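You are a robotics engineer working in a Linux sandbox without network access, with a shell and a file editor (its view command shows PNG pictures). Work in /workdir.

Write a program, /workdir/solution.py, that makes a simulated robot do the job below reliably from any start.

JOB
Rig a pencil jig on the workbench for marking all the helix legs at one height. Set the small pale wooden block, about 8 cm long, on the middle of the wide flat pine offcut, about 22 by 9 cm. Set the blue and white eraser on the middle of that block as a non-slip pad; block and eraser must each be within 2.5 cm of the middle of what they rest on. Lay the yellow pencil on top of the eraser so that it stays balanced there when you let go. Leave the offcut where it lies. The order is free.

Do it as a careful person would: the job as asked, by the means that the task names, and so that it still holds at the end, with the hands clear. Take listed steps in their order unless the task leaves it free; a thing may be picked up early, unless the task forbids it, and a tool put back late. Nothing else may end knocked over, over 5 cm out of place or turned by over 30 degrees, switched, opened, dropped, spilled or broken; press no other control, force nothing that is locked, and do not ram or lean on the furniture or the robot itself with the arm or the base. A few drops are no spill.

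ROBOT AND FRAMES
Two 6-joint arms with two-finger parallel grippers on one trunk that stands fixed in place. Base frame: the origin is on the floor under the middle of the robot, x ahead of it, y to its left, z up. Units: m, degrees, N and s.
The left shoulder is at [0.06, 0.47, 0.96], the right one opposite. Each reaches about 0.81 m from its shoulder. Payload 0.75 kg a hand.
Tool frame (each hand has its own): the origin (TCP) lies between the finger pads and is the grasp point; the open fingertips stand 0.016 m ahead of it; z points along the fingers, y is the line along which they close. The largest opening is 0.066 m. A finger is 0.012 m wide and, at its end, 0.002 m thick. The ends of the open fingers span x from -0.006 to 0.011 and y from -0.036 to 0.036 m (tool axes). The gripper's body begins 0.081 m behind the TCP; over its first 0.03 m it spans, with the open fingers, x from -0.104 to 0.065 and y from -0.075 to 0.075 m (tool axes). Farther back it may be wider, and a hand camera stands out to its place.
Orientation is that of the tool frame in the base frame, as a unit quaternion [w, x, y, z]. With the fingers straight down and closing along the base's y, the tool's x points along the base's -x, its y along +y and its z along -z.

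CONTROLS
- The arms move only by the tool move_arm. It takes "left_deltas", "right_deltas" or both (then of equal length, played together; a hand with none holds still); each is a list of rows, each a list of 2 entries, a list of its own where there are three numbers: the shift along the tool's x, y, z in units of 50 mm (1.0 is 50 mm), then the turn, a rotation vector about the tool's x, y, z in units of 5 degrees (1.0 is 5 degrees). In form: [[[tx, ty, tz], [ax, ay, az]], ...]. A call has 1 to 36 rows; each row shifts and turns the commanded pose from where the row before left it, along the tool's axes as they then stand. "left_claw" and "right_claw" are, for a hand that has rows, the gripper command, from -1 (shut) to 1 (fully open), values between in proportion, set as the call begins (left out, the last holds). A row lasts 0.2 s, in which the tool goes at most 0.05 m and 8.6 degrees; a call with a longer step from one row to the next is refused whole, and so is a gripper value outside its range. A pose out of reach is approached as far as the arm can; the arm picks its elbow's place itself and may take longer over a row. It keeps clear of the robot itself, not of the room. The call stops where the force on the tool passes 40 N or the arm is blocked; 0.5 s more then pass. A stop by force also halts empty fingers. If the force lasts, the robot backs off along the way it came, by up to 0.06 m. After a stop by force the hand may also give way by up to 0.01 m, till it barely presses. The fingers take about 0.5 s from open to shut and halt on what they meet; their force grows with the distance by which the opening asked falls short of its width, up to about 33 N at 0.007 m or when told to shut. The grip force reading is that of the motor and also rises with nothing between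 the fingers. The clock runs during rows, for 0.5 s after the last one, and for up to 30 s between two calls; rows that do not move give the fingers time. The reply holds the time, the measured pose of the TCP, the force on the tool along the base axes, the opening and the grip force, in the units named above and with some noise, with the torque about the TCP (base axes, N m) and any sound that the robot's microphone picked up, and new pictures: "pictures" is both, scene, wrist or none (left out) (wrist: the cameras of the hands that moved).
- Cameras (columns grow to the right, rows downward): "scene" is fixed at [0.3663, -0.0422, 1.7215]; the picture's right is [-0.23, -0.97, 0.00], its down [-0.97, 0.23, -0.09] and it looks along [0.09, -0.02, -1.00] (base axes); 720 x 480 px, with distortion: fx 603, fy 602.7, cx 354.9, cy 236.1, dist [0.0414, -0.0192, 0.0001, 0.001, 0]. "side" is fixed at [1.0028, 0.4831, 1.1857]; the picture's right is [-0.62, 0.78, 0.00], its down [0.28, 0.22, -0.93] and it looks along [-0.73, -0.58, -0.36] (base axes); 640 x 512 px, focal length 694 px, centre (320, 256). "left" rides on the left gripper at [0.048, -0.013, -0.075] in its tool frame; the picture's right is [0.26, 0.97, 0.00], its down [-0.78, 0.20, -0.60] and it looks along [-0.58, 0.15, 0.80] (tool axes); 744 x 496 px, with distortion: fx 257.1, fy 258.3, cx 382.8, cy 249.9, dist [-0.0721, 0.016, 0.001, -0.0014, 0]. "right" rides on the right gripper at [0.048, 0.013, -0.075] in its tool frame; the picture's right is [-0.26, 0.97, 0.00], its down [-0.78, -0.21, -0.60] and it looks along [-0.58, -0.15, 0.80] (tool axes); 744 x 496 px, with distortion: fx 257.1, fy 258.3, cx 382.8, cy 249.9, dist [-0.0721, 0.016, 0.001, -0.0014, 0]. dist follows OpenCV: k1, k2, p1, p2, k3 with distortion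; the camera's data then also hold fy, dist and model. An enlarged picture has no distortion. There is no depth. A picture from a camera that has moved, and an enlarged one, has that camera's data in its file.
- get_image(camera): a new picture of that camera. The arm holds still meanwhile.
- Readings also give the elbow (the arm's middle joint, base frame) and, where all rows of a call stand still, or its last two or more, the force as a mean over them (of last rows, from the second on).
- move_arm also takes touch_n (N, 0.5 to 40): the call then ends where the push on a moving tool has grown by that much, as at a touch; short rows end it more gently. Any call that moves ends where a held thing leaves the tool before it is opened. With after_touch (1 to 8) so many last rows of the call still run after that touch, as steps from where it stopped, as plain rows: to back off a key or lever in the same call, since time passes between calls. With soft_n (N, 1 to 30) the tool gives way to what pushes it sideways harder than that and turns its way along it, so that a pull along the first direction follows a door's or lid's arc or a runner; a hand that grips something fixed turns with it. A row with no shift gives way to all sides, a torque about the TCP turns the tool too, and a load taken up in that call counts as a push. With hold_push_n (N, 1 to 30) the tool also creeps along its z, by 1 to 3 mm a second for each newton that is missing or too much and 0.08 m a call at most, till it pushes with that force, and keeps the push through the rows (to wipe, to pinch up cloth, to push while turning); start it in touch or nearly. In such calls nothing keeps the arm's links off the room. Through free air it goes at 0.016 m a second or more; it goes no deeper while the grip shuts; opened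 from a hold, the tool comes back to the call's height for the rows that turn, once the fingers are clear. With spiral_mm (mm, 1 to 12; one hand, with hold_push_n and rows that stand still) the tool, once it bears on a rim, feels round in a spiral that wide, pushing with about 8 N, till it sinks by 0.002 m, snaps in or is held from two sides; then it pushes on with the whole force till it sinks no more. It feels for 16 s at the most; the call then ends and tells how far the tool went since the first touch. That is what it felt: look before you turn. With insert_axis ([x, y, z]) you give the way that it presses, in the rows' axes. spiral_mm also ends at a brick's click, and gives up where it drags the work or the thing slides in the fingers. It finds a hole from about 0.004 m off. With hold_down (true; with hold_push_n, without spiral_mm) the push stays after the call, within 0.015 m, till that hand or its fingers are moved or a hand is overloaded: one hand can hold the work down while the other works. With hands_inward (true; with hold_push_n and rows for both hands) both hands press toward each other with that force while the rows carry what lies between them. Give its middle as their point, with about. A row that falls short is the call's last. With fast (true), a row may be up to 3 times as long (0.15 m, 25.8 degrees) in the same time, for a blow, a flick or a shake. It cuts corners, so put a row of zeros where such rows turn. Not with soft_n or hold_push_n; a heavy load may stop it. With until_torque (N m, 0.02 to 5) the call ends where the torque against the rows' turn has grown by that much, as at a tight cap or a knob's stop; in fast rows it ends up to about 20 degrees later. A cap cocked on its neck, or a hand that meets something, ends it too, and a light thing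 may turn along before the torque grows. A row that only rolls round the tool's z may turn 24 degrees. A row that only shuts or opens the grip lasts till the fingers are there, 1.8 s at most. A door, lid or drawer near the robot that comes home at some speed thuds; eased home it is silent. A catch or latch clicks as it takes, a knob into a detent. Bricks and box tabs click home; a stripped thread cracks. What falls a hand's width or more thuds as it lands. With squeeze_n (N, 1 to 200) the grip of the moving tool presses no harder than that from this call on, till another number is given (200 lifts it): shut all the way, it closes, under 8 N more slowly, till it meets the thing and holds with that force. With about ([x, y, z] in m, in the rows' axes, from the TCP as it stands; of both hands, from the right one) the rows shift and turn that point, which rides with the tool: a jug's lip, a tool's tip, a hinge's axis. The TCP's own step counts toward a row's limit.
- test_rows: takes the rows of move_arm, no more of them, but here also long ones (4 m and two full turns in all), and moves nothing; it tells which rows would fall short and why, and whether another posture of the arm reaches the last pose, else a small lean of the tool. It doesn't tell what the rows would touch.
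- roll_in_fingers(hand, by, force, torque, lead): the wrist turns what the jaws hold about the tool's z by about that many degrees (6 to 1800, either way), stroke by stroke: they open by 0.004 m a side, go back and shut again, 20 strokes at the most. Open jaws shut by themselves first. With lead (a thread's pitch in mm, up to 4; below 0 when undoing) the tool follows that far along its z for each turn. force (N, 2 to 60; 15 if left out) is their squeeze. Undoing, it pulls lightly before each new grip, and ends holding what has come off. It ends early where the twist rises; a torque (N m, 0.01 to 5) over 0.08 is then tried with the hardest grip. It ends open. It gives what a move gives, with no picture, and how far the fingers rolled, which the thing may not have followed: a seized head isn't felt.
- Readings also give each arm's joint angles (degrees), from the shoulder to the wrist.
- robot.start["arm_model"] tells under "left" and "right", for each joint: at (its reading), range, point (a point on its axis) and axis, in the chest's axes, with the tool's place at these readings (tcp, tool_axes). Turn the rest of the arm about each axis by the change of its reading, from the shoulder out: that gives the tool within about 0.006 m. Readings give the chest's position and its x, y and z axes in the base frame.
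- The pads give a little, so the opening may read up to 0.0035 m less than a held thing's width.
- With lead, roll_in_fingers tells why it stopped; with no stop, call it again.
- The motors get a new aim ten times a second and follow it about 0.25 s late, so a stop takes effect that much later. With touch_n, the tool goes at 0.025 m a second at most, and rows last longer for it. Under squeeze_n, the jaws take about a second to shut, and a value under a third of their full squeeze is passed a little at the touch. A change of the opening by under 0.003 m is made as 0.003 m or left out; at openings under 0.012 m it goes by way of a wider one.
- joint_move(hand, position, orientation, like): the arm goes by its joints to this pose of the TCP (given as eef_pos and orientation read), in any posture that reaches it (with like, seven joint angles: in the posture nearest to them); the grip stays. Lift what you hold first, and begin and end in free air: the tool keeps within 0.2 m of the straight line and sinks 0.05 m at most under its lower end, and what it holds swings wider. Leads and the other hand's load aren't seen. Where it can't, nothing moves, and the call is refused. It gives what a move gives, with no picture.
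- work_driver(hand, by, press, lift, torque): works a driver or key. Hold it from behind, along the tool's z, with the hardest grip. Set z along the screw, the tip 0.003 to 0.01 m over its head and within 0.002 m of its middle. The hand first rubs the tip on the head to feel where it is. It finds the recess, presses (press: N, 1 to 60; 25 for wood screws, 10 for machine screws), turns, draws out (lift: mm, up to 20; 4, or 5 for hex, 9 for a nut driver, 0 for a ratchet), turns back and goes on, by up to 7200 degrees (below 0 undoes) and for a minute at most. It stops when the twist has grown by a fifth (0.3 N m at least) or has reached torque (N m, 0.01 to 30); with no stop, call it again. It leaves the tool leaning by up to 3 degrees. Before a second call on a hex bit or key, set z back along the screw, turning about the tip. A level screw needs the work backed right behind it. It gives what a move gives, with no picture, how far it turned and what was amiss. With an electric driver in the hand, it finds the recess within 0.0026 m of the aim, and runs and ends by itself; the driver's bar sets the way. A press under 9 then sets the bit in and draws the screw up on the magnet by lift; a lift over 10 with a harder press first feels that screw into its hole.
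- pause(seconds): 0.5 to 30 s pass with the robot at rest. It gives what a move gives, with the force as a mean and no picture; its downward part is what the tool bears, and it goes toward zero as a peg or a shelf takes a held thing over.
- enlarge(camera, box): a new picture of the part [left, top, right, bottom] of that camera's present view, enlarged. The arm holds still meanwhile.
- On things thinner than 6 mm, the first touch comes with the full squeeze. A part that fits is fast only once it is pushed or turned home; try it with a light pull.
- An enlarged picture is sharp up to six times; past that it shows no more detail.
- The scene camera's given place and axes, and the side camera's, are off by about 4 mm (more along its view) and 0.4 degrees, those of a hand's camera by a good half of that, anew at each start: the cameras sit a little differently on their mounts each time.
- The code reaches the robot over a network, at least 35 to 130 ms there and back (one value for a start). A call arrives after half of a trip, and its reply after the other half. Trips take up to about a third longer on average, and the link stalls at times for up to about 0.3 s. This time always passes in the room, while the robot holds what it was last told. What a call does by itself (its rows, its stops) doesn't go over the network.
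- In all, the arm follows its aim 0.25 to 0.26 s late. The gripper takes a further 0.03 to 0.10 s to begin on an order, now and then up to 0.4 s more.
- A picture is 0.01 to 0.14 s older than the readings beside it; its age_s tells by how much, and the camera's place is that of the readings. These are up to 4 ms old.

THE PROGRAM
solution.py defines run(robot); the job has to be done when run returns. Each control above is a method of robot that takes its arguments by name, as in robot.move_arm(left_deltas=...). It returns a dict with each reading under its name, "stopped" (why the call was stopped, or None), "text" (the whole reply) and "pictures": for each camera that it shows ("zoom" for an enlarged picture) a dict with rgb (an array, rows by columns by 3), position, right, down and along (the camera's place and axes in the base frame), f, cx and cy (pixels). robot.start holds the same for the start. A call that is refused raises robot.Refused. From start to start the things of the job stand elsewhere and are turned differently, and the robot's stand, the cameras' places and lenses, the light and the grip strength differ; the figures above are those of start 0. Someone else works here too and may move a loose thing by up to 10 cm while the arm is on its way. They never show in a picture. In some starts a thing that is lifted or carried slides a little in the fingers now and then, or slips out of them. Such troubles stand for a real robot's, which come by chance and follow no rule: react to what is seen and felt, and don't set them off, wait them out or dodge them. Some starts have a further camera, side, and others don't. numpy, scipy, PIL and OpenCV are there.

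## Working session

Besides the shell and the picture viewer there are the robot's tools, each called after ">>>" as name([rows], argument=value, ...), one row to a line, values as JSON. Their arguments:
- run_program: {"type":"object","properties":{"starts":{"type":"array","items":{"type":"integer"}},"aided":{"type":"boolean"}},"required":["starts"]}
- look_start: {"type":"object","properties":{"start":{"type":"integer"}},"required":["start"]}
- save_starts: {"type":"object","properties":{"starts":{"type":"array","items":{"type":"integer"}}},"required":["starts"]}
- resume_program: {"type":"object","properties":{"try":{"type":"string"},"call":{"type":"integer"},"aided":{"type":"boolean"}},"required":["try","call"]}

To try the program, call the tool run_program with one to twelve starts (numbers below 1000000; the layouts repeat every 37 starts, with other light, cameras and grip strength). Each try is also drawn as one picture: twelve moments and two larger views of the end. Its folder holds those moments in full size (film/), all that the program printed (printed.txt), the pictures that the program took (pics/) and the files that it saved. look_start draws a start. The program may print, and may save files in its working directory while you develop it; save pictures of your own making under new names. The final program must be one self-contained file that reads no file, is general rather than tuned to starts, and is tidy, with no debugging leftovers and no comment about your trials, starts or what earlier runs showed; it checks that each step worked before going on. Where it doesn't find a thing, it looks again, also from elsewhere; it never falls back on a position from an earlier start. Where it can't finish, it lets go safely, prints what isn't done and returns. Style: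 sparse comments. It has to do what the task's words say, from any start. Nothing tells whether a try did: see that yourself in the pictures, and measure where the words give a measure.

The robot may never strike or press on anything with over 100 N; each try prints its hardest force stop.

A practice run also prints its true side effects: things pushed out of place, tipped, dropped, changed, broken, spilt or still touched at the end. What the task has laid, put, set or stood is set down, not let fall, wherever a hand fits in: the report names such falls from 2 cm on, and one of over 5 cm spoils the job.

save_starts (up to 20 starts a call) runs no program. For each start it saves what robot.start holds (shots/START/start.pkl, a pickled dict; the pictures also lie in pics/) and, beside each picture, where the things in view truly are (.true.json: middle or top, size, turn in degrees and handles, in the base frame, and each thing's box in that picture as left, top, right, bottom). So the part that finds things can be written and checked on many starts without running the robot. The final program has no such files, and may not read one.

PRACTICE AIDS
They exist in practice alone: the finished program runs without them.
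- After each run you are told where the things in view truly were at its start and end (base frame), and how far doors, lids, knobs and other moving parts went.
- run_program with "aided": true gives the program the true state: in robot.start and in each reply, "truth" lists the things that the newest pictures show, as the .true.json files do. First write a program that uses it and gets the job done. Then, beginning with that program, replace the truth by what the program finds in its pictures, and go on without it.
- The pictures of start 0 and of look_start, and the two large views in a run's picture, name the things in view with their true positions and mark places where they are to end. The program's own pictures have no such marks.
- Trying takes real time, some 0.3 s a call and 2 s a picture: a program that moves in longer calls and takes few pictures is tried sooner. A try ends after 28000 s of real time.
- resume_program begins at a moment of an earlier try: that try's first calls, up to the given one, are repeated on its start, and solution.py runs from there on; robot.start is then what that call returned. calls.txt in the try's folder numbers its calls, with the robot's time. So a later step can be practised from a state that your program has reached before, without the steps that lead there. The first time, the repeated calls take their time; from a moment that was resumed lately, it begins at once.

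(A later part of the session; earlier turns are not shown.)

```bash
cd /workdir; ls; ls src dev runs; wc -l src/*.py; cat src/00_head.py src/10_vision.py
```

```text
dev
pics
runs
shots
solution.py
src
start0
dev:
_sol.py
a1.py
a2.py
a3.py
a4.py
a5.py
aided_task.py
build.py
crops.py
debug_tail.py
edgeprof.py
edgeview.py
h0.png
h1.png
h2.png
h3.png
h4.png
h5.png
h6.png
h7.png
h8.png
handtest.py
held.py
held2.py
ims.pkl
kin.py
lagdata.py
lagfit.py
lib.py
looks.py
m0.png
m12.png
m18.png
m24.png
m30.png
m36.png
m6.png
o.png
o2.png
plantest.py
plot.py
reach.py
runlog.py
slides.py
src_007
summ.py
surveytest.py
truepose.py
truth.py
viz.py

runs:
003_start0
004_start4
005_start0
005_start2
006_start0
006_start1
007_start10
007_start11
007_start12
007_start13
007_start2
007_start3
007_start4
007_start5
007_start6
007_start7
007_start8
007_start9
008_start13
008_start14
008_start15
008_start16
008_start17
008_start18
008_start19
008_start20
008_start21
008_start22
008_start6
008_start7

src:
00_head.py
10_vision.py
20_survey.py
30_arm.py
40_plan.py
50_job.py
   75 src/00_head.py
  296 src/10_vision.py
  188 src/20_survey.py
  172 src/30_arm.py
  217 src/40_plan.py
  280 src/50_job.py
 1228 total
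"""Rigs the pencil jig: block on the offcut, eraser on the block, yellow pencil on the eraser."""
from collections import namedtuple
from contextlib import suppress
from dataclasses import dataclass, replace

import cv2
import numpy as np
from scipy.spatial.transform import Rotation

BENCH_Z = 0.80
SIZES = {"offcut": (0.220, 0.089, 0.019), "block": (0.076, 0.038, 0.038),
         "eraser": (0.062, 0.022, 0.012), "pencil": (0.180, 0.008, 0.007)}
STEPS = (("block", "offcut"), ("eraser", "block"), ("pencil", "eraser"))
SIDES = ("left", "right")
UP = np.array([0.0, 0.0, 1.0])


class Retry(Exception):
    """A step didn't work out; the bench has to be looked over again."""


def turn_z(degrees):
    c, s = np.cos(np.radians(degrees)), np.sin(np.radians(degrees))
    return np.array([[c, -s, 0.0], [s, c, 0.0], [0.0, 0.0, 1.0]])


def wrap(degrees, period=360.0):
    return (degrees + period / 2) % period - period / 2


def bearing(vector):
    return np.degrees(np.arctan2(vector[1], vector[0]))


@dataclass
class Thing:
    name: str
    centre: np.ndarray
    yaw: float
    size: np.ndarray
    pitch: float = 0.0
    rests_on: str = "bench"

    @property
    def axes(self):
        c, s = np.cos(np.radians(self.pitch)), np.sin(np.radians(self.pitch))
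        return turn_z(self.yaw) @ np.array([[c, 0.0, -s], [0.0, 1.0, 0.0], [s, 0.0, c]])

    @property
    def top(self):
        return self.centre[2] + self.size[2] / 2

    @property
    def foot(self):
        return self.centre[2] - self.size[2] / 2

    @property
    def on_its_side(self):
        return self.size[2] > SIZES[self.name][2]

    def rim(self):
        """Points along both long sides."""
        return self.world(np.array([(x, y, 0) for x in np.linspace(-0.5, 0.5, 13) for y in (-0.5, 0.5)]) * self.size)

    def local(self, points):
        return (points - self.centre) @ self.axes

    def world(self, points):
        return points @ self.axes.T + self.centre

    def distance(self, points, dims=3):
        """Signed distance to the thing's box (dims=3) or its footprint (dims=2)."""
        d = (np.abs(self.local(points)) - self.size / 2)[..., :dims]
        return np.linalg.norm(np.maximum(d, 0), axis=-1) + np.minimum(d.max(axis=-1), 0)


# ---------------------------------------------------------------- fitting outlines to pictures

SLEEVE_LENGTH, SLEEVE_SHIFT = 0.038, -0.010
YELLOW_LENGTH, PENCIL_RADIUS = 0.142, 0.0037
PALE, BLUE, YELLOW, FAINT = range(4)
EDGE_GAINS = np.array([[11.0, 2.5, 2.5, 18.0, 0.15], [2.5, 0.0, 0.0, 3.0, 0.0],
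                       [-2.5, 0.0, 0.0, -4.0, 0.0], [0.0, 0.0, 4.0, 0.0, 1.0]], np.float32)
WORK_AREA = (0.34, 0.84, -0.50, 0.58)


def plane_grid(cell, z):
    x0, x1, y0, y1 = WORK_AREA
    x, y = np.meshgrid(np.arange(x0, x1, cell), np.arange(y0, y1, cell), indexing="ij")
    return np.stack([x, y, np.full_like(x, z)], -1)


def edge_likeness(light, blue, tint, kinds):
    """From -1 to 1: how well inward steps in brightness and blueness, at this blueness, suit each kind of edge."""
    gains = EDGE_GAINS[kinds]
    x = gains[..., 0] * blue + gains[..., 1] * light + gains[..., 2] * np.abs(light)
    x = x * np.clip(gains[..., 3] * (tint + blue / 2) + gains[..., 4], 0.1, 1.0)
    return x / (1 + np.abs(x))


class View:
    """A picture with its camera, as brightness and colour ratios relative to the bench."""

    def __init__(self, picture):
        self.position = np.array(picture["position"], float)
        self.axes = np.array([picture["right"], picture["down"], picture["along"]], float)
        self.focal = np.array([picture["f"], picture.get("fy", picture["f"])], float)
        self.middle = np.array([picture["cx"], picture["cy"]], float)
        self.dist = np.zeros(5) if picture.get("dist") is None else np.array(picture["dist"], float)
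        rgb = np.asarray(picture["rgb"], np.float32)[..., :3] + 12
        self.shape = rgb.shape[:2]
        self.colour = np.log(np.dstack([rgb.mean(axis=2), rgb[..., 2] / rgb[..., 1], rgb[..., 0] / rgb[..., 1]]))
        smooth = cv2.GaussianBlur(self.colour, (0, 0), 0.8)
        pixels = self.project(plane_grid(0.005, BENCH_Z)[12:72].reshape(-1, 3))
        pixels = pixels[self.inside(pixels)]
        samples = self.sample(smooth, pixels) if len(pixels) > 50 else smooth[::8, ::8].reshape(-1, 3)
        bench = np.median(samples[samples[:, 0] > np.percentile(samples[:, 0], 85) - 0.4], axis=0)
        self.colour -= bench
        self.light, self.blue, self.red = np.moveaxis(smooth - bench, 2, 0)
        self.sleeve = (self.blue - self.red > np.maximum(0.56, 0.3 - 0.5 * self.light)) & (self.red < -0.15) & (self.light > -1.6)
        self.yellow = (self.blue < -0.28) & (np.abs(self.red) < 0.2) & (self.light > -0.9)
        self.hidden = np.zeros(self.shape, bool)
        self.slopes = {}

    @staticmethod
    def grown(mask, pixels):
        kernel = cv2.getStructuringElement(cv2.MORPH_ELLIPSE, (2 * pixels + 1,) * 2)
        return cv2.dilate(mask.astype(np.uint8), kernel) > 0

    def hide(self, mask, margin):
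        self.hidden |= self.grown(mask, margin)
        self.slopes = {}

    def hide_fingers(self):
        dark = (self.light < -0.85) & (self.blue > -0.3) & ~self.grown(self.sleeve, 2)
        self.hide(~self.grown(~dark, 2), 5)

    def project(self, points):
        c = (points - self.position) @ self.axes.T
        depth = np.maximum(c[..., 2], 1e-4)
        x, y = np.clip(c[..., 0] / depth, -9, 9), np.clip(c[..., 1] / depth, -9, 9)
        k1, k2, p1, p2, k3 = self.dist
        r = np.minimum(x * x + y * y, 4.0)
        gain = 1 + r * (k1 + r * (k2 + r * k3))
        x, y = x * gain + 2 * p1 * x * y + p2 * (r + 2 * x * x), y * gain + 2 * p2 * x * y + p1 * (r + 2 * y * y)
        return np.stack([x, y], -1) * self.focal + self.middle

    def silhouette(self, thing, margin):
        corners = np.array([(x, y, z) for x in np.linspace(-1, 1, 9) for y in (-1, 1) for z in (-1, 1)])
        pixels = self.project(thing.world(corners * (thing.size / 2 + margin)))
        return cv2.fillConvexPoly(np.zeros(self.shape, np.uint8), cv2.convexHull(pixels.astype(np.int32)), 1) > 0

    def inside(self, pixels, border=2):
        return np.all((pixels >= border) & (pixels <= np.array(self.shape[::-1]) - 1 - border), axis=-1)

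    @staticmethod
    def sample(image, pixels, outside=0.0):
        count = pixels[..., 0].size
        table = np.zeros((count // 1024 + 1, 1024, 2), np.float32)
        table.reshape(-1, 2)[:count] = pixels.reshape(-1, 2)
        values = cv2.remap(image.astype(np.float32, copy=False), table, None, cv2.INTER_LINEAR, borderValue=(outside,) * 4)
        return values.reshape(-1, *image.shape[2:])[:count].reshape(pixels.shape[:-1] + image.shape[2:])

    def slope(self, blur):
        """Gradients of brightness and blueness as step heights; blueness; and how much isn't hidden."""
        if blur not in self.slopes:
            weight = (~self.hidden).astype(np.float32)[..., None]
            cover = np.maximum(cv2.GaussianBlur(weight, (0, 0), blur)[..., None], 1e-3)
            smooth = cv2.GaussianBlur(np.clip(self.colour[..., :2], -0.9, 0.9) * weight, (0, 0), blur) / cover
            down, right = np.gradient(smooth, axis=(0, 1))
            steps = np.dstack([right, down]) * weight * np.float32(2.5 * np.hypot(blur, 1.0))
            self.slopes[blur] = steps, np.dstack([smooth[..., 1], weight])
        return self.slopes[blur]

    def evidence(self, pixels, normals, kinds, blur, expected=0.0):
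        steps, levels = (self.sample(image, pixels) for image in self.slope(blur))
        light = steps[..., 0] * normals[..., 0] + steps[..., 2] * normals[..., 1]
        blue = steps[..., 1] * normals[..., 0] + steps[..., 3] * normals[..., 1]
        return edge_likeness(light, blue, levels[..., 0], kinds) - expected * levels[..., 1]


def box_edges(box, eye):
    """Edges of a box that face the eye: both ends, a point on their inner side, and whether top or outline."""
    half, seen = box.size / 2, box.local(eye)
    for along in range(3):
        a, b = [axis for axis in range(3) if axis != along]
        for sa in (-1, 1):
            for sb in (-1, 1):
                facing = (sa * seen[a] > half[a], sb * seen[b] > half[b])
                if any(facing):
                    ends = np.zeros((2, 3))
                    ends[:, along], ends[:, a], ends[:, b] = (-half[along], half[along]), sa * half[a], sb * half[b]
                    top = b == 2 and sb == 1 and facing[1]
                    inner = ends.mean(axis=0) * ([0, 0, 1] if top else 0.0)
                    yield box.world(ends), box.world(inner), top, not all(facing)


def sleeve_of(eraser):
    return replace(eraser, centre=eraser.world(np.array([SLEEVE_SHIFT, 0, 0])), size=np.r_[SLEEVE_LENGTH, eraser.size[1:]])


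def model_edges(thing, eye):
    """The edges by which a thing is known: both ends, a point on their inner side, kind and weight."""
    if thing.name == "pencil":
        ends = thing.world(np.array([[-0.5, 0, 0], [0.5, 0, 0]]) * YELLOW_LENGTH)
        across = np.cross(ends[1] - ends[0], thing.centre - eye)
        across *= PENCIL_RADIUS / np.linalg.norm(across)
        for sign in (-1, 1):
            yield ends + sign * across, thing.centre, YELLOW, 1.0
        for end in ends:
            yield end + np.outer([-0.6, 0.6], across), thing.centre, YELLOW, 2.0
    elif thing.name == "eraser":
        for ends, inner, top, outline in box_edges(sleeve_of(thing), eye):
            lengthwise = np.ptp(thing.local(ends)[:, 0]) > SLEEVE_LENGTH / 2
            if outline if lengthwise else top:
                yield ends, inner, BLUE, 1.5
        length = thing.size[0] / 2 - SLEEVE_SHIFT - SLEEVE_LENGTH / 2 - 0.001
        white = replace(thing, centre=thing.world(np.array([SLEEVE_SHIFT + (SLEEVE_LENGTH + length) / 2, 0, 0])),
                        size=np.r_[length, thing.size[1:] - 0.001])
        for ends, inner, top, _ in box_edges(white, eye):
            if top and white.local(ends)[:, 0].max() > 0:
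                yield ends, inner, PALE, 0.7
    else:
        for ends, inner, top, _ in box_edges(replace(thing, size=thing.size - [0.001, 0.001, 0.0]), eye):
            yield ends, inner, PALE if top else FAINT, 1.0 if top else 0.4


def behind(points, eye, thing):
    """Which points the thing hides from the eye."""
    start, ray = thing.local(eye), thing.local(points) - thing.local(eye)
    ray = np.where(np.abs(ray) < 1e-9, 1e-9, ray)
    half = thing.size / 2 + [0.0015, 0.0015, 0.0]
    near, far = np.sort([(-half - start) / ray, (half - start) / ray], axis=0)
    return (near.max(axis=1) < far.min(axis=1)) & (near.max(axis=1) < 0.995)


def doubts(things, camera=(0.0, 0.0)):
    """Covariance of the camera's turn and shift, and of each thing's place, height and yaw."""
    sigmas = np.r_[[np.radians(camera[0])] * 3, [camera[1]] * 3,
                   np.ravel([(place, place, height, np.radians(yaw)) for place, height, yaw in things])]
    return np.diag(sigmas ** 2 + 1e-12)


class Fit:
    """Fits known things to a picture, letting each of them and the camera's pose vary within their doubts."""

    def __init__(self, view, things, covariance, mean=0.0, pivot=np.zeros(3), screens=()):
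        self.view, self.things, self.pivot = view, things, pivot
        self.screens = list(things) + list(screens)
        self.mean, self.spread = mean, np.linalg.cholesky(covariance)
        self.state = np.zeros(len(covariance))
        self.information = np.eye(len(covariance))
        self.outline()

    def values(self, states=None):
        return self.mean + (self.state if states is None else states) @ self.spread.T

    def covariance(self):
        return self.spread @ np.linalg.solve(self.information, self.spread.T)

    def outline(self):
        """Points along the edges that are in sight at the present state."""
        eye = self.turn().T @ (self.view.position - self.pivot - self.values()[3:6]) + self.pivot
        rows, number = [np.zeros((0, 9))], 0
        for index, thing in enumerate(self.things):
            for ends, inner, kind, weight in model_edges(thing, eye):
                line = np.linspace(ends[0], ends[1], 200)[8:-8]
                pixels = self.view.project(self.place(self.state[None], line, np.full(len(line), index))[0])
                seen = self.view.inside(pixels, -25)
                for other in self.screens:
                    if other is not thing:
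                        seen &= ~behind(line, eye, other)
                tangent = np.gradient(pixels, axis=0)
                run = np.cumsum(np.linalg.norm(tangent, axis=1) * seen)
                number += 1
                if run[-1] < 1.5:
                    continue
                count = int(np.clip(run[-1] / 5, 2, 14))
                pick = np.searchsorted(run, (np.arange(count) + 0.5) / count * run[-1])
                normals = tangent[pick, ::-1] * [1, -1] / np.linalg.norm(tangent[pick], axis=1)[:, None]
                step = line[pick] + 0.02 * (inner - line[pick])
                inward = self.view.project(self.place(self.state[None], step, np.full(count, index))[0]) - pixels[pick]
                normals *= np.sign((normals * inward).sum())
                rows.append(np.c_[line[pick], normals, np.tile([kind, weight, index, number], (count, 1))])
        rows = np.vstack(rows)
        self.points, self.normals, self.weights = rows[:, :3], rows[:, 3:5], rows[:, 6]
        self.kinds, self.owners, self.edges = rows[:, [5, 7, 8]].astype(int).T

    def place(self, states, points, owners):
        """Where points of the things lie in the frame in which the camera's pose was read, for each state."""
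        values = self.values(states)
        own = values[:, 6:].reshape(len(states), -1, 4)[:, owners]
        arms = points - np.array([thing.centre for thing in self.things])[owners]
        sin, cos = np.sin(own[..., 3:]), np.cos(own[..., 3:])
        moved = points + own[..., :3] + sin * np.cross(UP, arms) + (cos - 1) * arms * [1, 1, 0]
        turns = Rotation.from_rotvec(values[:, :3]).as_matrix()
        return (moved - self.pivot) @ np.swapaxes(turns, 1, 2) + self.pivot + values[:, None, 3:6]

    def pixels(self, states):
        return self.view.project(self.place(states, self.points, self.owners))

    def score(self, states, blur):
        evidence = self.view.evidence(self.pixels(states), self.normals, self.kinds, blur, expected=0.2)
        return evidence @ self.weights - 0.5 * (states ** 2).sum(axis=1)

    def settle(self, states, windows):
        """Gauss-Newton steps toward the best edge within each window (pixels) along the normals."""
        unit = np.eye(len(self.state))
        for window in windows:
            nudged = self.pixels(np.vstack([states[0], states[0] + 0.01 * unit]))
            jacobian = ((nudged[1:] - nudged[0]) * self.normals).sum(axis=-1).T / 0.01
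            offsets = np.linspace(-window, window, 15)
            probes = self.pixels(states)[:, :, None] + offsets[:, None] * self.normals[:, None]
            evidence = self.view.evidence(probes, self.normals[:, None], self.kinds[:, None], 2.0 if window > 5 else 1.0)
            pull = np.exp(25 * (evidence - 0.12 * (offsets / window) ** 2))
            gap = (pull * offsets).sum(axis=-1) / pull.sum(axis=-1)
            trust = strength = np.clip(evidence.max(axis=-1) - 0.1, 0, 1) ** 2 * self.weights
            for _ in range(3):
                weighted = trust[:, :, None] * jacobian
                normal = np.swapaxes(weighted, 1, 2) @ jacobian
                change = np.linalg.solve(normal + unit, (np.einsum("kmi,km->ki", weighted, gap) - states)[..., None])[..., 0]
                trust = strength / (1 + ((gap - change @ jacobian.T) / (0.25 * window)) ** 2)
            states = states + change
        self.information = unit + 0.2 * normal[0]
        return states

    def solve(self, tries=0):
        if not len(self.points):
            return self
        states = self.state[None]
        if tries:
            random = np.random.default_rng(0)
            for spread, blur, keep in ((1.0, 8.0, 64), (0.35, 4.0, 64), (0.15, 4.0, 16)):
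                cloud = states[random.integers(len(states), size=tries)] + spread * random.normal(size=(tries, len(self.state)))
                cloud = np.vstack([states, cloud])
                scores = np.concatenate([self.score(part, blur) for part in np.array_split(cloud, tries // 250 + 1)])
                states = cloud[np.argsort(-scores)[:keep]]
                if spread == 1.0:
                    states = self.settle(np.vstack([states, self.state]), (14, 10))
            states = self.settle(np.vstack([states, self.state]), (10, 7))
        states = self.settle(states, (5, 3.5))
        self.state = states[self.score(states, 1.0).argmax()]
        self.outline()
        if len(self.points):
            self.state = self.settle(self.state[None], (5, 3.5, 2.5))[0]
        return self

    def quality(self, index=0):
        """How well a thing's clear edges show; not a number where too few of them are in sight."""
        if not len(self.points):
            return np.nan
        pixels = self.pixels(self.state[None])[0]
        probes = pixels[:, None] + np.array([-1.0, 0.0, 1.0])[:, None] * self.normals[:, None]
        evidence = self.view.evidence(probes, self.normals[:, None], self.kinds[:, None], 1.0).max(axis=1)
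        shown = self.view.inside(pixels) & (self.view.sample(self.view.grown(self.view.hidden, 2), pixels) < 0.5)
        usable = shown & (self.owners == index) & (self.kinds != FAINT)
        if len(np.unique(self.edges[usable])) < 2 or usable.sum() < 6:
            return np.nan
        return float(np.average(evidence[usable], weights=self.weights[usable]))

    def turn(self):
        return Rotation.from_rotvec(self.values()[:3]).as_matrix()

    def thing(self, index=0):
        """A thing as it lies in the frame in which the camera's pose was read."""
        thing = self.things[index]
        centre, ahead = self.place(self.state[None], thing.world(np.array([[0, 0, 0], [0.01, 0, 0]])), [index] * 2)[0]
        return replace(thing, centre=centre, yaw=thing.yaw + wrap(bearing(ahead - centre) - thing.yaw))

    def as_read(self, point):
        return self.turn() @ (point - self.pivot) + self.pivot + self.values()[3:6]
```

```bash
cd /workdir; cat src/20_survey.py src/30_arm.py
```

```text
# ---------------------------------------------------------------- finding the things

CELL = 0.002
SEEN = 0.3


def overhead(view, image, z, outside=0.0):
    """The picture laid out on a level plane, rows along x and columns along y."""
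    return view.sample(image, view.project(plane_grid(CELL, z)), outside)


def cell_position(cells, z):
    cells = np.asarray(cells, float)
    return np.concatenate([cells * CELL + WORK_AREA[::2], np.full_like(cells[..., :1], z)], -1)


def patches(mask, z, bridge):
    """Middle, yaw, length and width of each patch of an overhead mask, largest first."""
    count, labels = cv2.connectedComponents(View.grown(mask, bridge).astype(np.uint8))
    found = [np.argwhere(mask & (labels == label)) for label in range(1, count)]
    for cells in sorted(found, key=len, reverse=True)[:6]:
        if len(cells) >= 20:
            middle, sides, yaw = cv2.minAreaRect(cells.astype(np.float32))
            yield cell_position(middle, z), yaw + 90 * (sides[1] > sides[0]), max(sides) * CELL, min(sides) * CELL


def pencil_guesses(view):
    size = np.array(SIZES["pencil"])
    z = BENCH_Z + size[2] / 2
    for middle, yaw, length, width in patches(overhead(view, view.yellow, z) > 0.4, z, 4):
        if 0.06 < length < 0.2 and width < 0.02:
            missing = max(YELLOW_LENGTH - length, 0.0) / 2
            for shift in (0.0,) if missing < 0.006 else (0.0, -missing, missing):
                yield Thing("pencil", middle + shift * turn_z(yaw)[:, 0], yaw, size)


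def eraser_guesses(view):
    flat = np.array(SIZES["eraser"])
    z = BENCH_Z + flat[2]
    for middle, yaw, length, width in patches(overhead(view, view.sleeve, z) > 0.4, z, 5):
        if 0.02 < length < 0.065 and width < 0.045:
            for size in (flat, flat[[0, 2, 1]]):
                for turned in yaw + np.array([0, 180] if length > 1.4 * width else [0, 90, 180, 270]):
                    yield Thing("eraser", middle - SLEEVE_SHIFT * turn_z(turned)[:, 0] - size[2] / 2 * UP, turned, size)


def wood_guesses(view, name, offcut, least):
    """The likeliest place for a pale top face of this thing's size that isn't part of something larger."""
    size = np.array(SIZES[name])
    z = BENCH_Z + size[2]
    colour = cv2.GaussianBlur(overhead(view, np.clip(view.colour[..., :2], -0.9, 0.9), z, -0.9), (0, 0), 1.2)
    unseen = ~view.inside(view.project(plane_grid(CELL, z)))
    covered = View.grown(unseen | (overhead(view, view.hidden, z) > 0.1), 1)
    pale = (colour[..., 1] > 0.035) & (colour[..., 0] > -0.6) & ~covered
    foreign = pale & ~View.grown(covered, 2) | unseen
    filled = np.where(covered & ~unseen, 0.8, pale).astype(np.float32)
    if offcut:
        own = overhead(view, view.silhouette(offcut, 0.0), z) > 0.5
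        foreign &= ~View.grown(own, 2)
        covered |= View.grown(own, 2) & View.grown(~own, 3)
    maps = np.dstack([*np.gradient(colour * 4, axis=(0, 1)), colour[..., 1], covered, filled, foreign]).astype(np.float32)
    centres = 2 * np.argwhere(cv2.blur(filled, (int(0.7 * size[1] / CELL),) * 2)[::2, ::2] > 0.7)
    if not len(centres):
        return

    def read(offsets):
        cells = centres + np.round(offsets[..., None, :2] / CELL).astype(int)
        return np.moveaxis(maps[np.clip(cells[..., 0], 0, len(maps) - 1), np.clip(cells[..., 1], 0, maps.shape[1] - 1)], -1, 0)

    outward = np.array([[1.0, 0, 0], [0, 1, 0], [-1, 0, 0], [0, -1, 0]])
    rim = (outward[:, None] + np.linspace(-0.8, 0.8, 6)[:, None] * np.roll(outward, 1, axis=0)[:, None]) * size / 2
    yaws, scores = np.linspace(0, 180, int(size[0] / 0.0036), endpoint=False), []
    for yaw in yaws:
        points, normals = rim @ turn_z(yaw).T, (outward @ turn_z(yaw).T)[:, None]
        light_x, blue_x, light_y, blue_y, tint, hidden = read(points)[:6]
        nx, ny = -normals[..., :1], -normals[..., 1:2]
        likeness = edge_likeness(light_x * nx + light_y * ny, blue_x * nx + blue_y * ny, tint, PALE)
        sides = np.where(hidden, 0.1, likeness).mean(axis=1)
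        inside, beyond = read(0.6 * points[:, ::2])[6].mean(axis=(0, 1)), read(points[:, 1:5] + 0.012 * normals)[7].mean(axis=1)
        scores.append((sides.mean(axis=0) + 0.5 * sides.min(axis=0)) * inside * (1 - 0.8 * beyond.max(axis=0)))
    turn, index = np.unravel_index(np.argmax(scores), np.shape(scores))
    log("  guess", name, round(float(np.max(scores)), 2))
    if np.max(scores) > least:
        yield Thing(name, cell_position(centres[index], z) - size[2] / 2 * UP, yaws[turn], size)


def rested(thing, eye, others):
    """A thing whose top face is seen, slid along the line of sight till the others or the bench bear it."""
    def on_level(z):
        top = np.r_[thing.centre[:2], thing.top]
        return top + (eye - top) * (z + thing.size[2] - top[2]) / (eye[2] - top[2]) - thing.size[2] / 2 * UP

    for other in sorted(others, key=lambda other: -other.top):
        if other.name != "pencil" and other.distance(on_level(other.top), 2) < 0:
            return replace(thing, centre=on_level(other.top), pitch=0.0, rests_on=other.name)
    return replace(thing, centre=on_level(BENCH_Z), pitch=0.0, rests_on="bench")


def propped(thing, others):
    """The thing with one end raised, where it lies across the edge of something higher."""
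    along = np.linspace(-0.5, 0.5, 41) * thing.size[0]
    line = thing.world(np.outer(along, [1, 0, 0]))
    floor = np.full(len(line), thing.foot)
    for other in others:
        if other.name != "pencil":
            floor = np.where(other.distance(line, 2) < -0.002, np.maximum(floor, other.top), floor)
    if floor.max() < thing.foot + 0.005:
        return thing
    slopes = np.linspace(-0.8, 0.8, 161)
    heights = (floor - np.outer(slopes, along)).max(axis=1)
    lowest = heights.argmin()
    return replace(thing, centre=thing.centre + (heights[lowest] - thing.foot) * UP,
                   pitch=np.degrees(np.arctan(slopes[lowest])), rests_on="an edge")


def sleeve_match(view, eraser):
    """How well the blue near an eraser agrees with where its sleeve would be, from 0 to 1."""
    sleeve = view.silhouette(sleeve_of(eraser), -0.0005) & ~view.hidden
    blue = (view.blue > 0.3) & (view.red < -0.13) & view.silhouette(eraser, 0.015) & view.grown(view.sleeve, 2) & ~view.hidden
    return (sleeve & blue).sum() / max((sleeve | blue).sum(), 1)


def best_fit(view, guesses, below, expected=None):
    """The best fitting guess, set down on what lies below it; None if none is good enough."""
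    best, found = -np.inf, None
    for guess in [*guesses, *filter(None, [expected])]:
        fit = Fit(view, [rested(guess, view.position, below)], doubts([(0.003, 0.0, 4.0)])).solve(tries=150)
        merit = fit.quality() + (0.06 if guess is expected else 0.0)
        if guess.name == "eraser":
            merit += sleeve_match(view, fit.thing()) - 0.1 * guess.on_its_side
        ends = view.project(fit.thing().world(np.outer([-0.4, 0.4], [guess.size[0], 0, 0])))
        if fit.quality() > SEEN and merit > best and view.inside(ends).all():
            best, found = merit, propped(rested(fit.thing(), view.position, below), below)
    log("  find", found and found.name, round(best, 2))
    return found


def view_without(picture, *things):
    view = View(picture)
    for thing in filter(None, things):
        view.hide(view.silhouette(thing, 0.0005), 1)
    return view


def block_beneath(eraser, eye, offcut):
    size = np.array(SIZES["block"])
    stack = rested(replace(eraser, centre=eraser.centre - size[2] / 2 * UP, size=eraser.size + size[2] * UP), eye, [offcut])
    if stack.rests_on == "offcut":
        return replace(stack, name="block", centre=stack.centre - eraser.size[2] / 2 * UP, size=size)
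    return None


def find_all(picture, known, expected):
    """The known things, completed by those that this picture shows."""
    things = dict(known)

    def add(name, view, guesses):
        below = [things[other] for other in list(SIZES)[:list(SIZES).index(name)] if things.get(other)]
        things[name] = things.get(name) or best_fit(view, guesses, below, expected.get(name) if name == "eraser" else None)

    whole = View(picture)
    pencil = best_fit(whole, pencil_guesses(whole), [])
    under_pencil = view_without(picture, pencil)
    eraser = best_fit(under_pencil, eraser_guesses(whole), [], expected.get("eraser"))
    wood = view_without(picture, pencil, eraser)
    add("offcut", wood, wood_guesses(wood, "offcut", None, 0.45))

    # From above, the block hardly shows once the eraser lies on it.
    last_block = expected.get("block")
    capped = eraser and last_block and rested(eraser, whole.position, [last_block]).rests_on == "block"
    add("block", wood, wood_guesses(wood, "block", things["offcut"], 0.75 if capped else 0.45))
    if eraser and things["offcut"] and not things["block"]:
        things["block"] = last_block if capped else block_beneath(eraser, whole.position, things["offcut"])
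    add("eraser", under_pencil, eraser_guesses(whole))
    add("pencil", whole, pencil_guesses(whole))
    return {name: thing for name, thing in things.items() if thing}


def room_map(view, things):
    """A function that tells how far points are from the bench's edge and from clutter on it."""
    light, blue, red = (overhead(view, image, BENCH_Z, -9.0) for image in (view.light, view.blue, view.red))
    bare = (light > -0.8) & (np.abs(blue) < 0.12) & (np.abs(red) < 0.09)
    for thing in things.values():
        bare |= overhead(view, view.silhouette(thing, 0.004), BENCH_Z) > 0.5
    room = cv2.distanceTransform((~View.grown(~View.grown(bare, 3), 3)).astype(np.uint8), cv2.DIST_L2, 5) * CELL
    return lambda points: View.sample(room, (points[..., :2] - WORK_AREA[::2])[..., ::-1] / CELL)

# ---------------------------------------------------------------- arms

UPPER_ARM, FOREARM, HAND = 0.3059, 0.300, 0.1997
SHOULDERS = {"left": np.array([0.06, 0.47, 0.96]), "right": np.array([0.06, -0.47, 0.96])}
TOOL_IN_WRIST = np.array([[0.0, 0.0, 1.0], [0.0, 1.0, 0.0], [-1.0, 0.0, 0.0]])
OPEN, CREEP, MOST_REACH = 0.066, 0.002, 0.587


def tool_axes(heading, tilt):
    """Fingers closing level, leaning from straight down by tilt toward heading."""
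    h, t = np.broadcast_arrays(np.radians(heading), np.radians(tilt))
    x = np.stack([-np.cos(t) * np.cos(h), -np.cos(t) * np.sin(h), -np.sin(t)], -1)
    y = np.stack([-np.sin(h), np.cos(h), 0 * h], -1)
    return np.stack([x, y, np.cross(x, y)], -1)


def joints(side, position, axes):
    """Joint angles (degrees) for a tool pose, and the wrist's distance from the shoulder."""
    wrist = position - HAND * axes[..., 2] - SHOULDERS[side]
    reach = np.linalg.norm(wrist, axis=-1)
    swing = np.arctan2(wrist[..., 1], wrist[..., 0])
    bend = np.arccos(np.clip((reach ** 2 - UPPER_ARM ** 2 - FOREARM ** 2) / (2 * UPPER_ARM * FOREARM), -1, 1))
    dip = -np.arcsin(wrist[..., 2] / reach) - np.arctan2(FOREARM * np.sin(bend), UPPER_ARM + FOREARM * np.cos(bend))
    forearm = tool_axes(np.degrees(swing), 90 - np.degrees(dip + bend)) @ TOOL_IN_WRIST.T
    m = np.swapaxes(forearm, -1, -2) @ axes @ TOOL_IN_WRIST.T
    roll = np.arctan2(m[..., 1, 0], -m[..., 2, 0])
    pitch = np.arccos(np.clip(m[..., 0, 0], -1, 1))
    spin = np.arctan2(m[..., 0, 1], m[..., 0, 2])
    return np.degrees(np.stack([swing, dip, bend, roll, pitch, spin], -1)), reach


def tool_pose(side, q):
    upper = Rotation.from_euler("ZY", q[:2], degrees=True).as_matrix()
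    forearm = Rotation.from_euler("ZY", [q[0], q[1] + q[2]], degrees=True).as_matrix()
    axes = forearm @ Rotation.from_euler("XYX", q[3:], degrees=True).as_matrix() @ TOOL_IN_WRIST
    return SHOULDERS[side] + UPPER_ARM * upper[:, 0] + FOREARM * forearm[:, 0] + HAND * axes[:, 2], axes


def heading_of(axes):
    return np.degrees(np.arctan2(-axes[0, 1], axes[1, 1]))


class Arm:
    """Drives one arm so that its readings, not just its aim, arrive at a pose.

    A joint's aim has to lead it by its sag, which is learnt on the way, plus or minus its friction.
    """

    def __init__(self, robot, side):
        self.robot, self.side = robot, side
        self.read(robot.start)
        self.aim = (self.position, self.axes)
        self.sag = np.array([0.0, -0.7, 0.0, 0.0, 0.0, 0.0])
        self.holding = None

    def read(self, reply):
        self.reply = reply
        self.position = np.array(reply[self.side + "_eef_pos"], float)
        self.axes = Rotation.from_quat(np.roll(reply[self.side + "_orientation"], -1)).as_matrix()
        self.width = reply[self.side + "_grip_width"]
        self.q = joints(self.side, self.position, self.axes)[0]

    def lag(self):
        return joints(self.side, *self.aim)[0] - self.q

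    def friction(self):
        span = np.linalg.norm((self.position - SHOULDERS[self.side])[:2])
        return np.array([0.16, 0.3 + 1.5 * span, 0.4, 0.15, 0.17, 0.12])

    def send(self, poses, rest=1, **options):
        """Moves the aim through these poses; False if the arm was stopped."""
        aims = [self.aim]
        for position, axes in poses + [(poses or aims)[-1]] * rest:
            shift, turn = position - aims[-1][0], Rotation.from_matrix(axes @ aims[-1][1].T).as_rotvec()
            count = int(max(np.linalg.norm(shift) / 0.048, np.degrees(np.linalg.norm(turn)) / 8.2)) + 1
            for _ in range(count):
                aims.append((aims[-1][0] + shift / count, Rotation.from_rotvec(turn / count).as_matrix() @ aims[-1][1]))
        for first in range(0, len(aims) - 1, 36):
            part = aims[first:first + 37]
            rows = [[(axes.T @ (to - position) / 0.05).tolist(),
                     (Rotation.from_matrix(axes.T @ turned).as_rotvec(degrees=True) / 5).tolist()]
                    for (position, axes), (to, turned) in zip(part, part[1:])]
            self.read(self.robot.move_arm(**{self.side + "_deltas": rows}, **options))
            self.aim = part[-1]
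            if self.reply["stopped"]:
                self.aim, self.sag = (self.position, self.axes), np.zeros(6)
                return False
        return True

    def line(self, position, axes, step):
        """Joint angles along a way that keeps the wrist within reach and a held thing level."""
        start, end = heading_of(self.axes), heading_of(axes)
        lean = turn_z(-start) @ self.axes
        change = Rotation.from_matrix(lean.T @ turn_z(-end) @ axes).as_rotvec()
        s = np.linspace(0, 1, 200)[:, None]
        frames = (Rotation.from_euler("z", start + s * (end - start), degrees=True)
                  * Rotation.from_matrix(lean) * Rotation.from_rotvec(s * change)).as_matrix()
        points = self.position + s * (position - self.position)
        fingers = frames[:, :2, 2]
        points[:, :2] += HAND * (fingers - fingers[0] - s * (fingers[-1] - fingers[0]))
        q = joints(self.side, points, frames)[0]
        effort = np.maximum(np.linalg.norm(np.diff(points, axis=0), axis=1) / step,
                            np.abs(np.diff(q, axis=0)).max(axis=1) / 6)
        effort = np.maximum(effort, (abs(end - start) + np.degrees(np.linalg.norm(change))) / 199 / 5)
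        done = np.r_[0, np.cumsum(effort)]
        marks = np.linspace(0, done[-1], int(done[-1]) + 2)[1:]
        return q[np.minimum(np.searchsorted(done, marks), 199)]

    def course(self, position, axes, step):
        """Aims along the way to a pose."""
        before, lead, poses = self.q, self.lag(), []
        for q in self.line(position, axes, step):
            wanted = self.sag + np.sign(q - before) * self.friction()
            lead = lead + (wanted - lead) * np.clip(np.abs(q - before) / 0.1, 0, 1)
            poses.append(tool_pose(self.side, q + lead))
            before = q
        return poses

    def within_reach(self, position, axes):
        inward = (SHOULDERS[self.side] - position + HAND * axes[:, 2]) * [1, 1, 0]
        excess = max(joints(self.side, position, axes)[1] - MOST_REACH, 0.0)
        return position + excess * inward / np.linalg.norm(inward)

    def go(self, position, axes, step=0.025, tolerance=0.012):
        position = self.within_reach(position, axes)
        for _ in range(4):
            free = self.send(self.course(position, axes, step))
            self.check_hold()
            log("  go", self.side, "err", ((self.position - position) * 1000).round(1), "reach %.3f" % joints(self.side, position, axes)[1], "lag", self.lag().round(2), "sag", self.sag.round(2), self.reply[self.side + "_wrist_force"], self.width)
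            if free:
                self.sag = np.clip(self.sag + 0.6 * (joints(self.side, position, axes)[0] - self.q),
                                   self.lag() - self.friction(), self.lag() + self.friction())
                if np.linalg.norm(position - self.position) < tolerance:
                    return
            step = min(step, 0.01)
        raise Retry(f"the {self.side} arm doesn't get to its place")

    def grip(self, width, **options):
        self.send([], rest=5, **{self.side + "_claw": float(np.clip(2 * width / OPEN - 1, -1, 1))}, **options)

    def check_hold(self):
        if self.holding and self.width < 0.4 * min(SIZES[self.holding][1:]):
            name, self.holding = self.holding, None
            raise Retry(f"the {name} isn't in the fingers")

    def lower(self, position, axes):
        """Creeps down toward position. Gives the height at which something bore the hand up, if any."""
        heights = [self.position[2]]
        for pose in self.course(position, axes, CREEP):
            free = self.send([pose], rest=0)
            self.check_hold()
            heights.append(self.position[2])
            log("  lower", ((self.position - position) * 1000).round(1), self.lag().round(2), self.reply[self.side + "_wrist_force"])
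            travel = heights[0] - heights[-1]
            stalled = len(heights) > 3 and travel > 0.003 and heights[-4] - heights[-1] < 0.7 * CREEP
            if stalled or not free or (len(heights) - 1) * CREEP - travel > 0.014:
                return min(heights[max(-3, -len(heights))], heights[-1] + 0.001)
        return None

    def ease(self, height):
        """Takes the push off what the hand bears on, and goes on till the hand is at this height."""
        q, friction = self.q, self.friction()
        lead = np.clip(self.lag(), self.sag - friction / 2, self.sag + friction / 2)
        lead[1] = self.sag[1] - 0.3 * friction[1]
        for _ in range(20):
            self.send([tool_pose(self.side, q + lead)], rest=0)
            self.check_hold()
            log("  ease %.1f" % ((self.position[2] - height) * 1000), self.lag().round(2), self.reply[self.side + "_wrist_force"])
            if self.position[2] > height - 0.0004:
                return
            lead[1] -= 0.13
```

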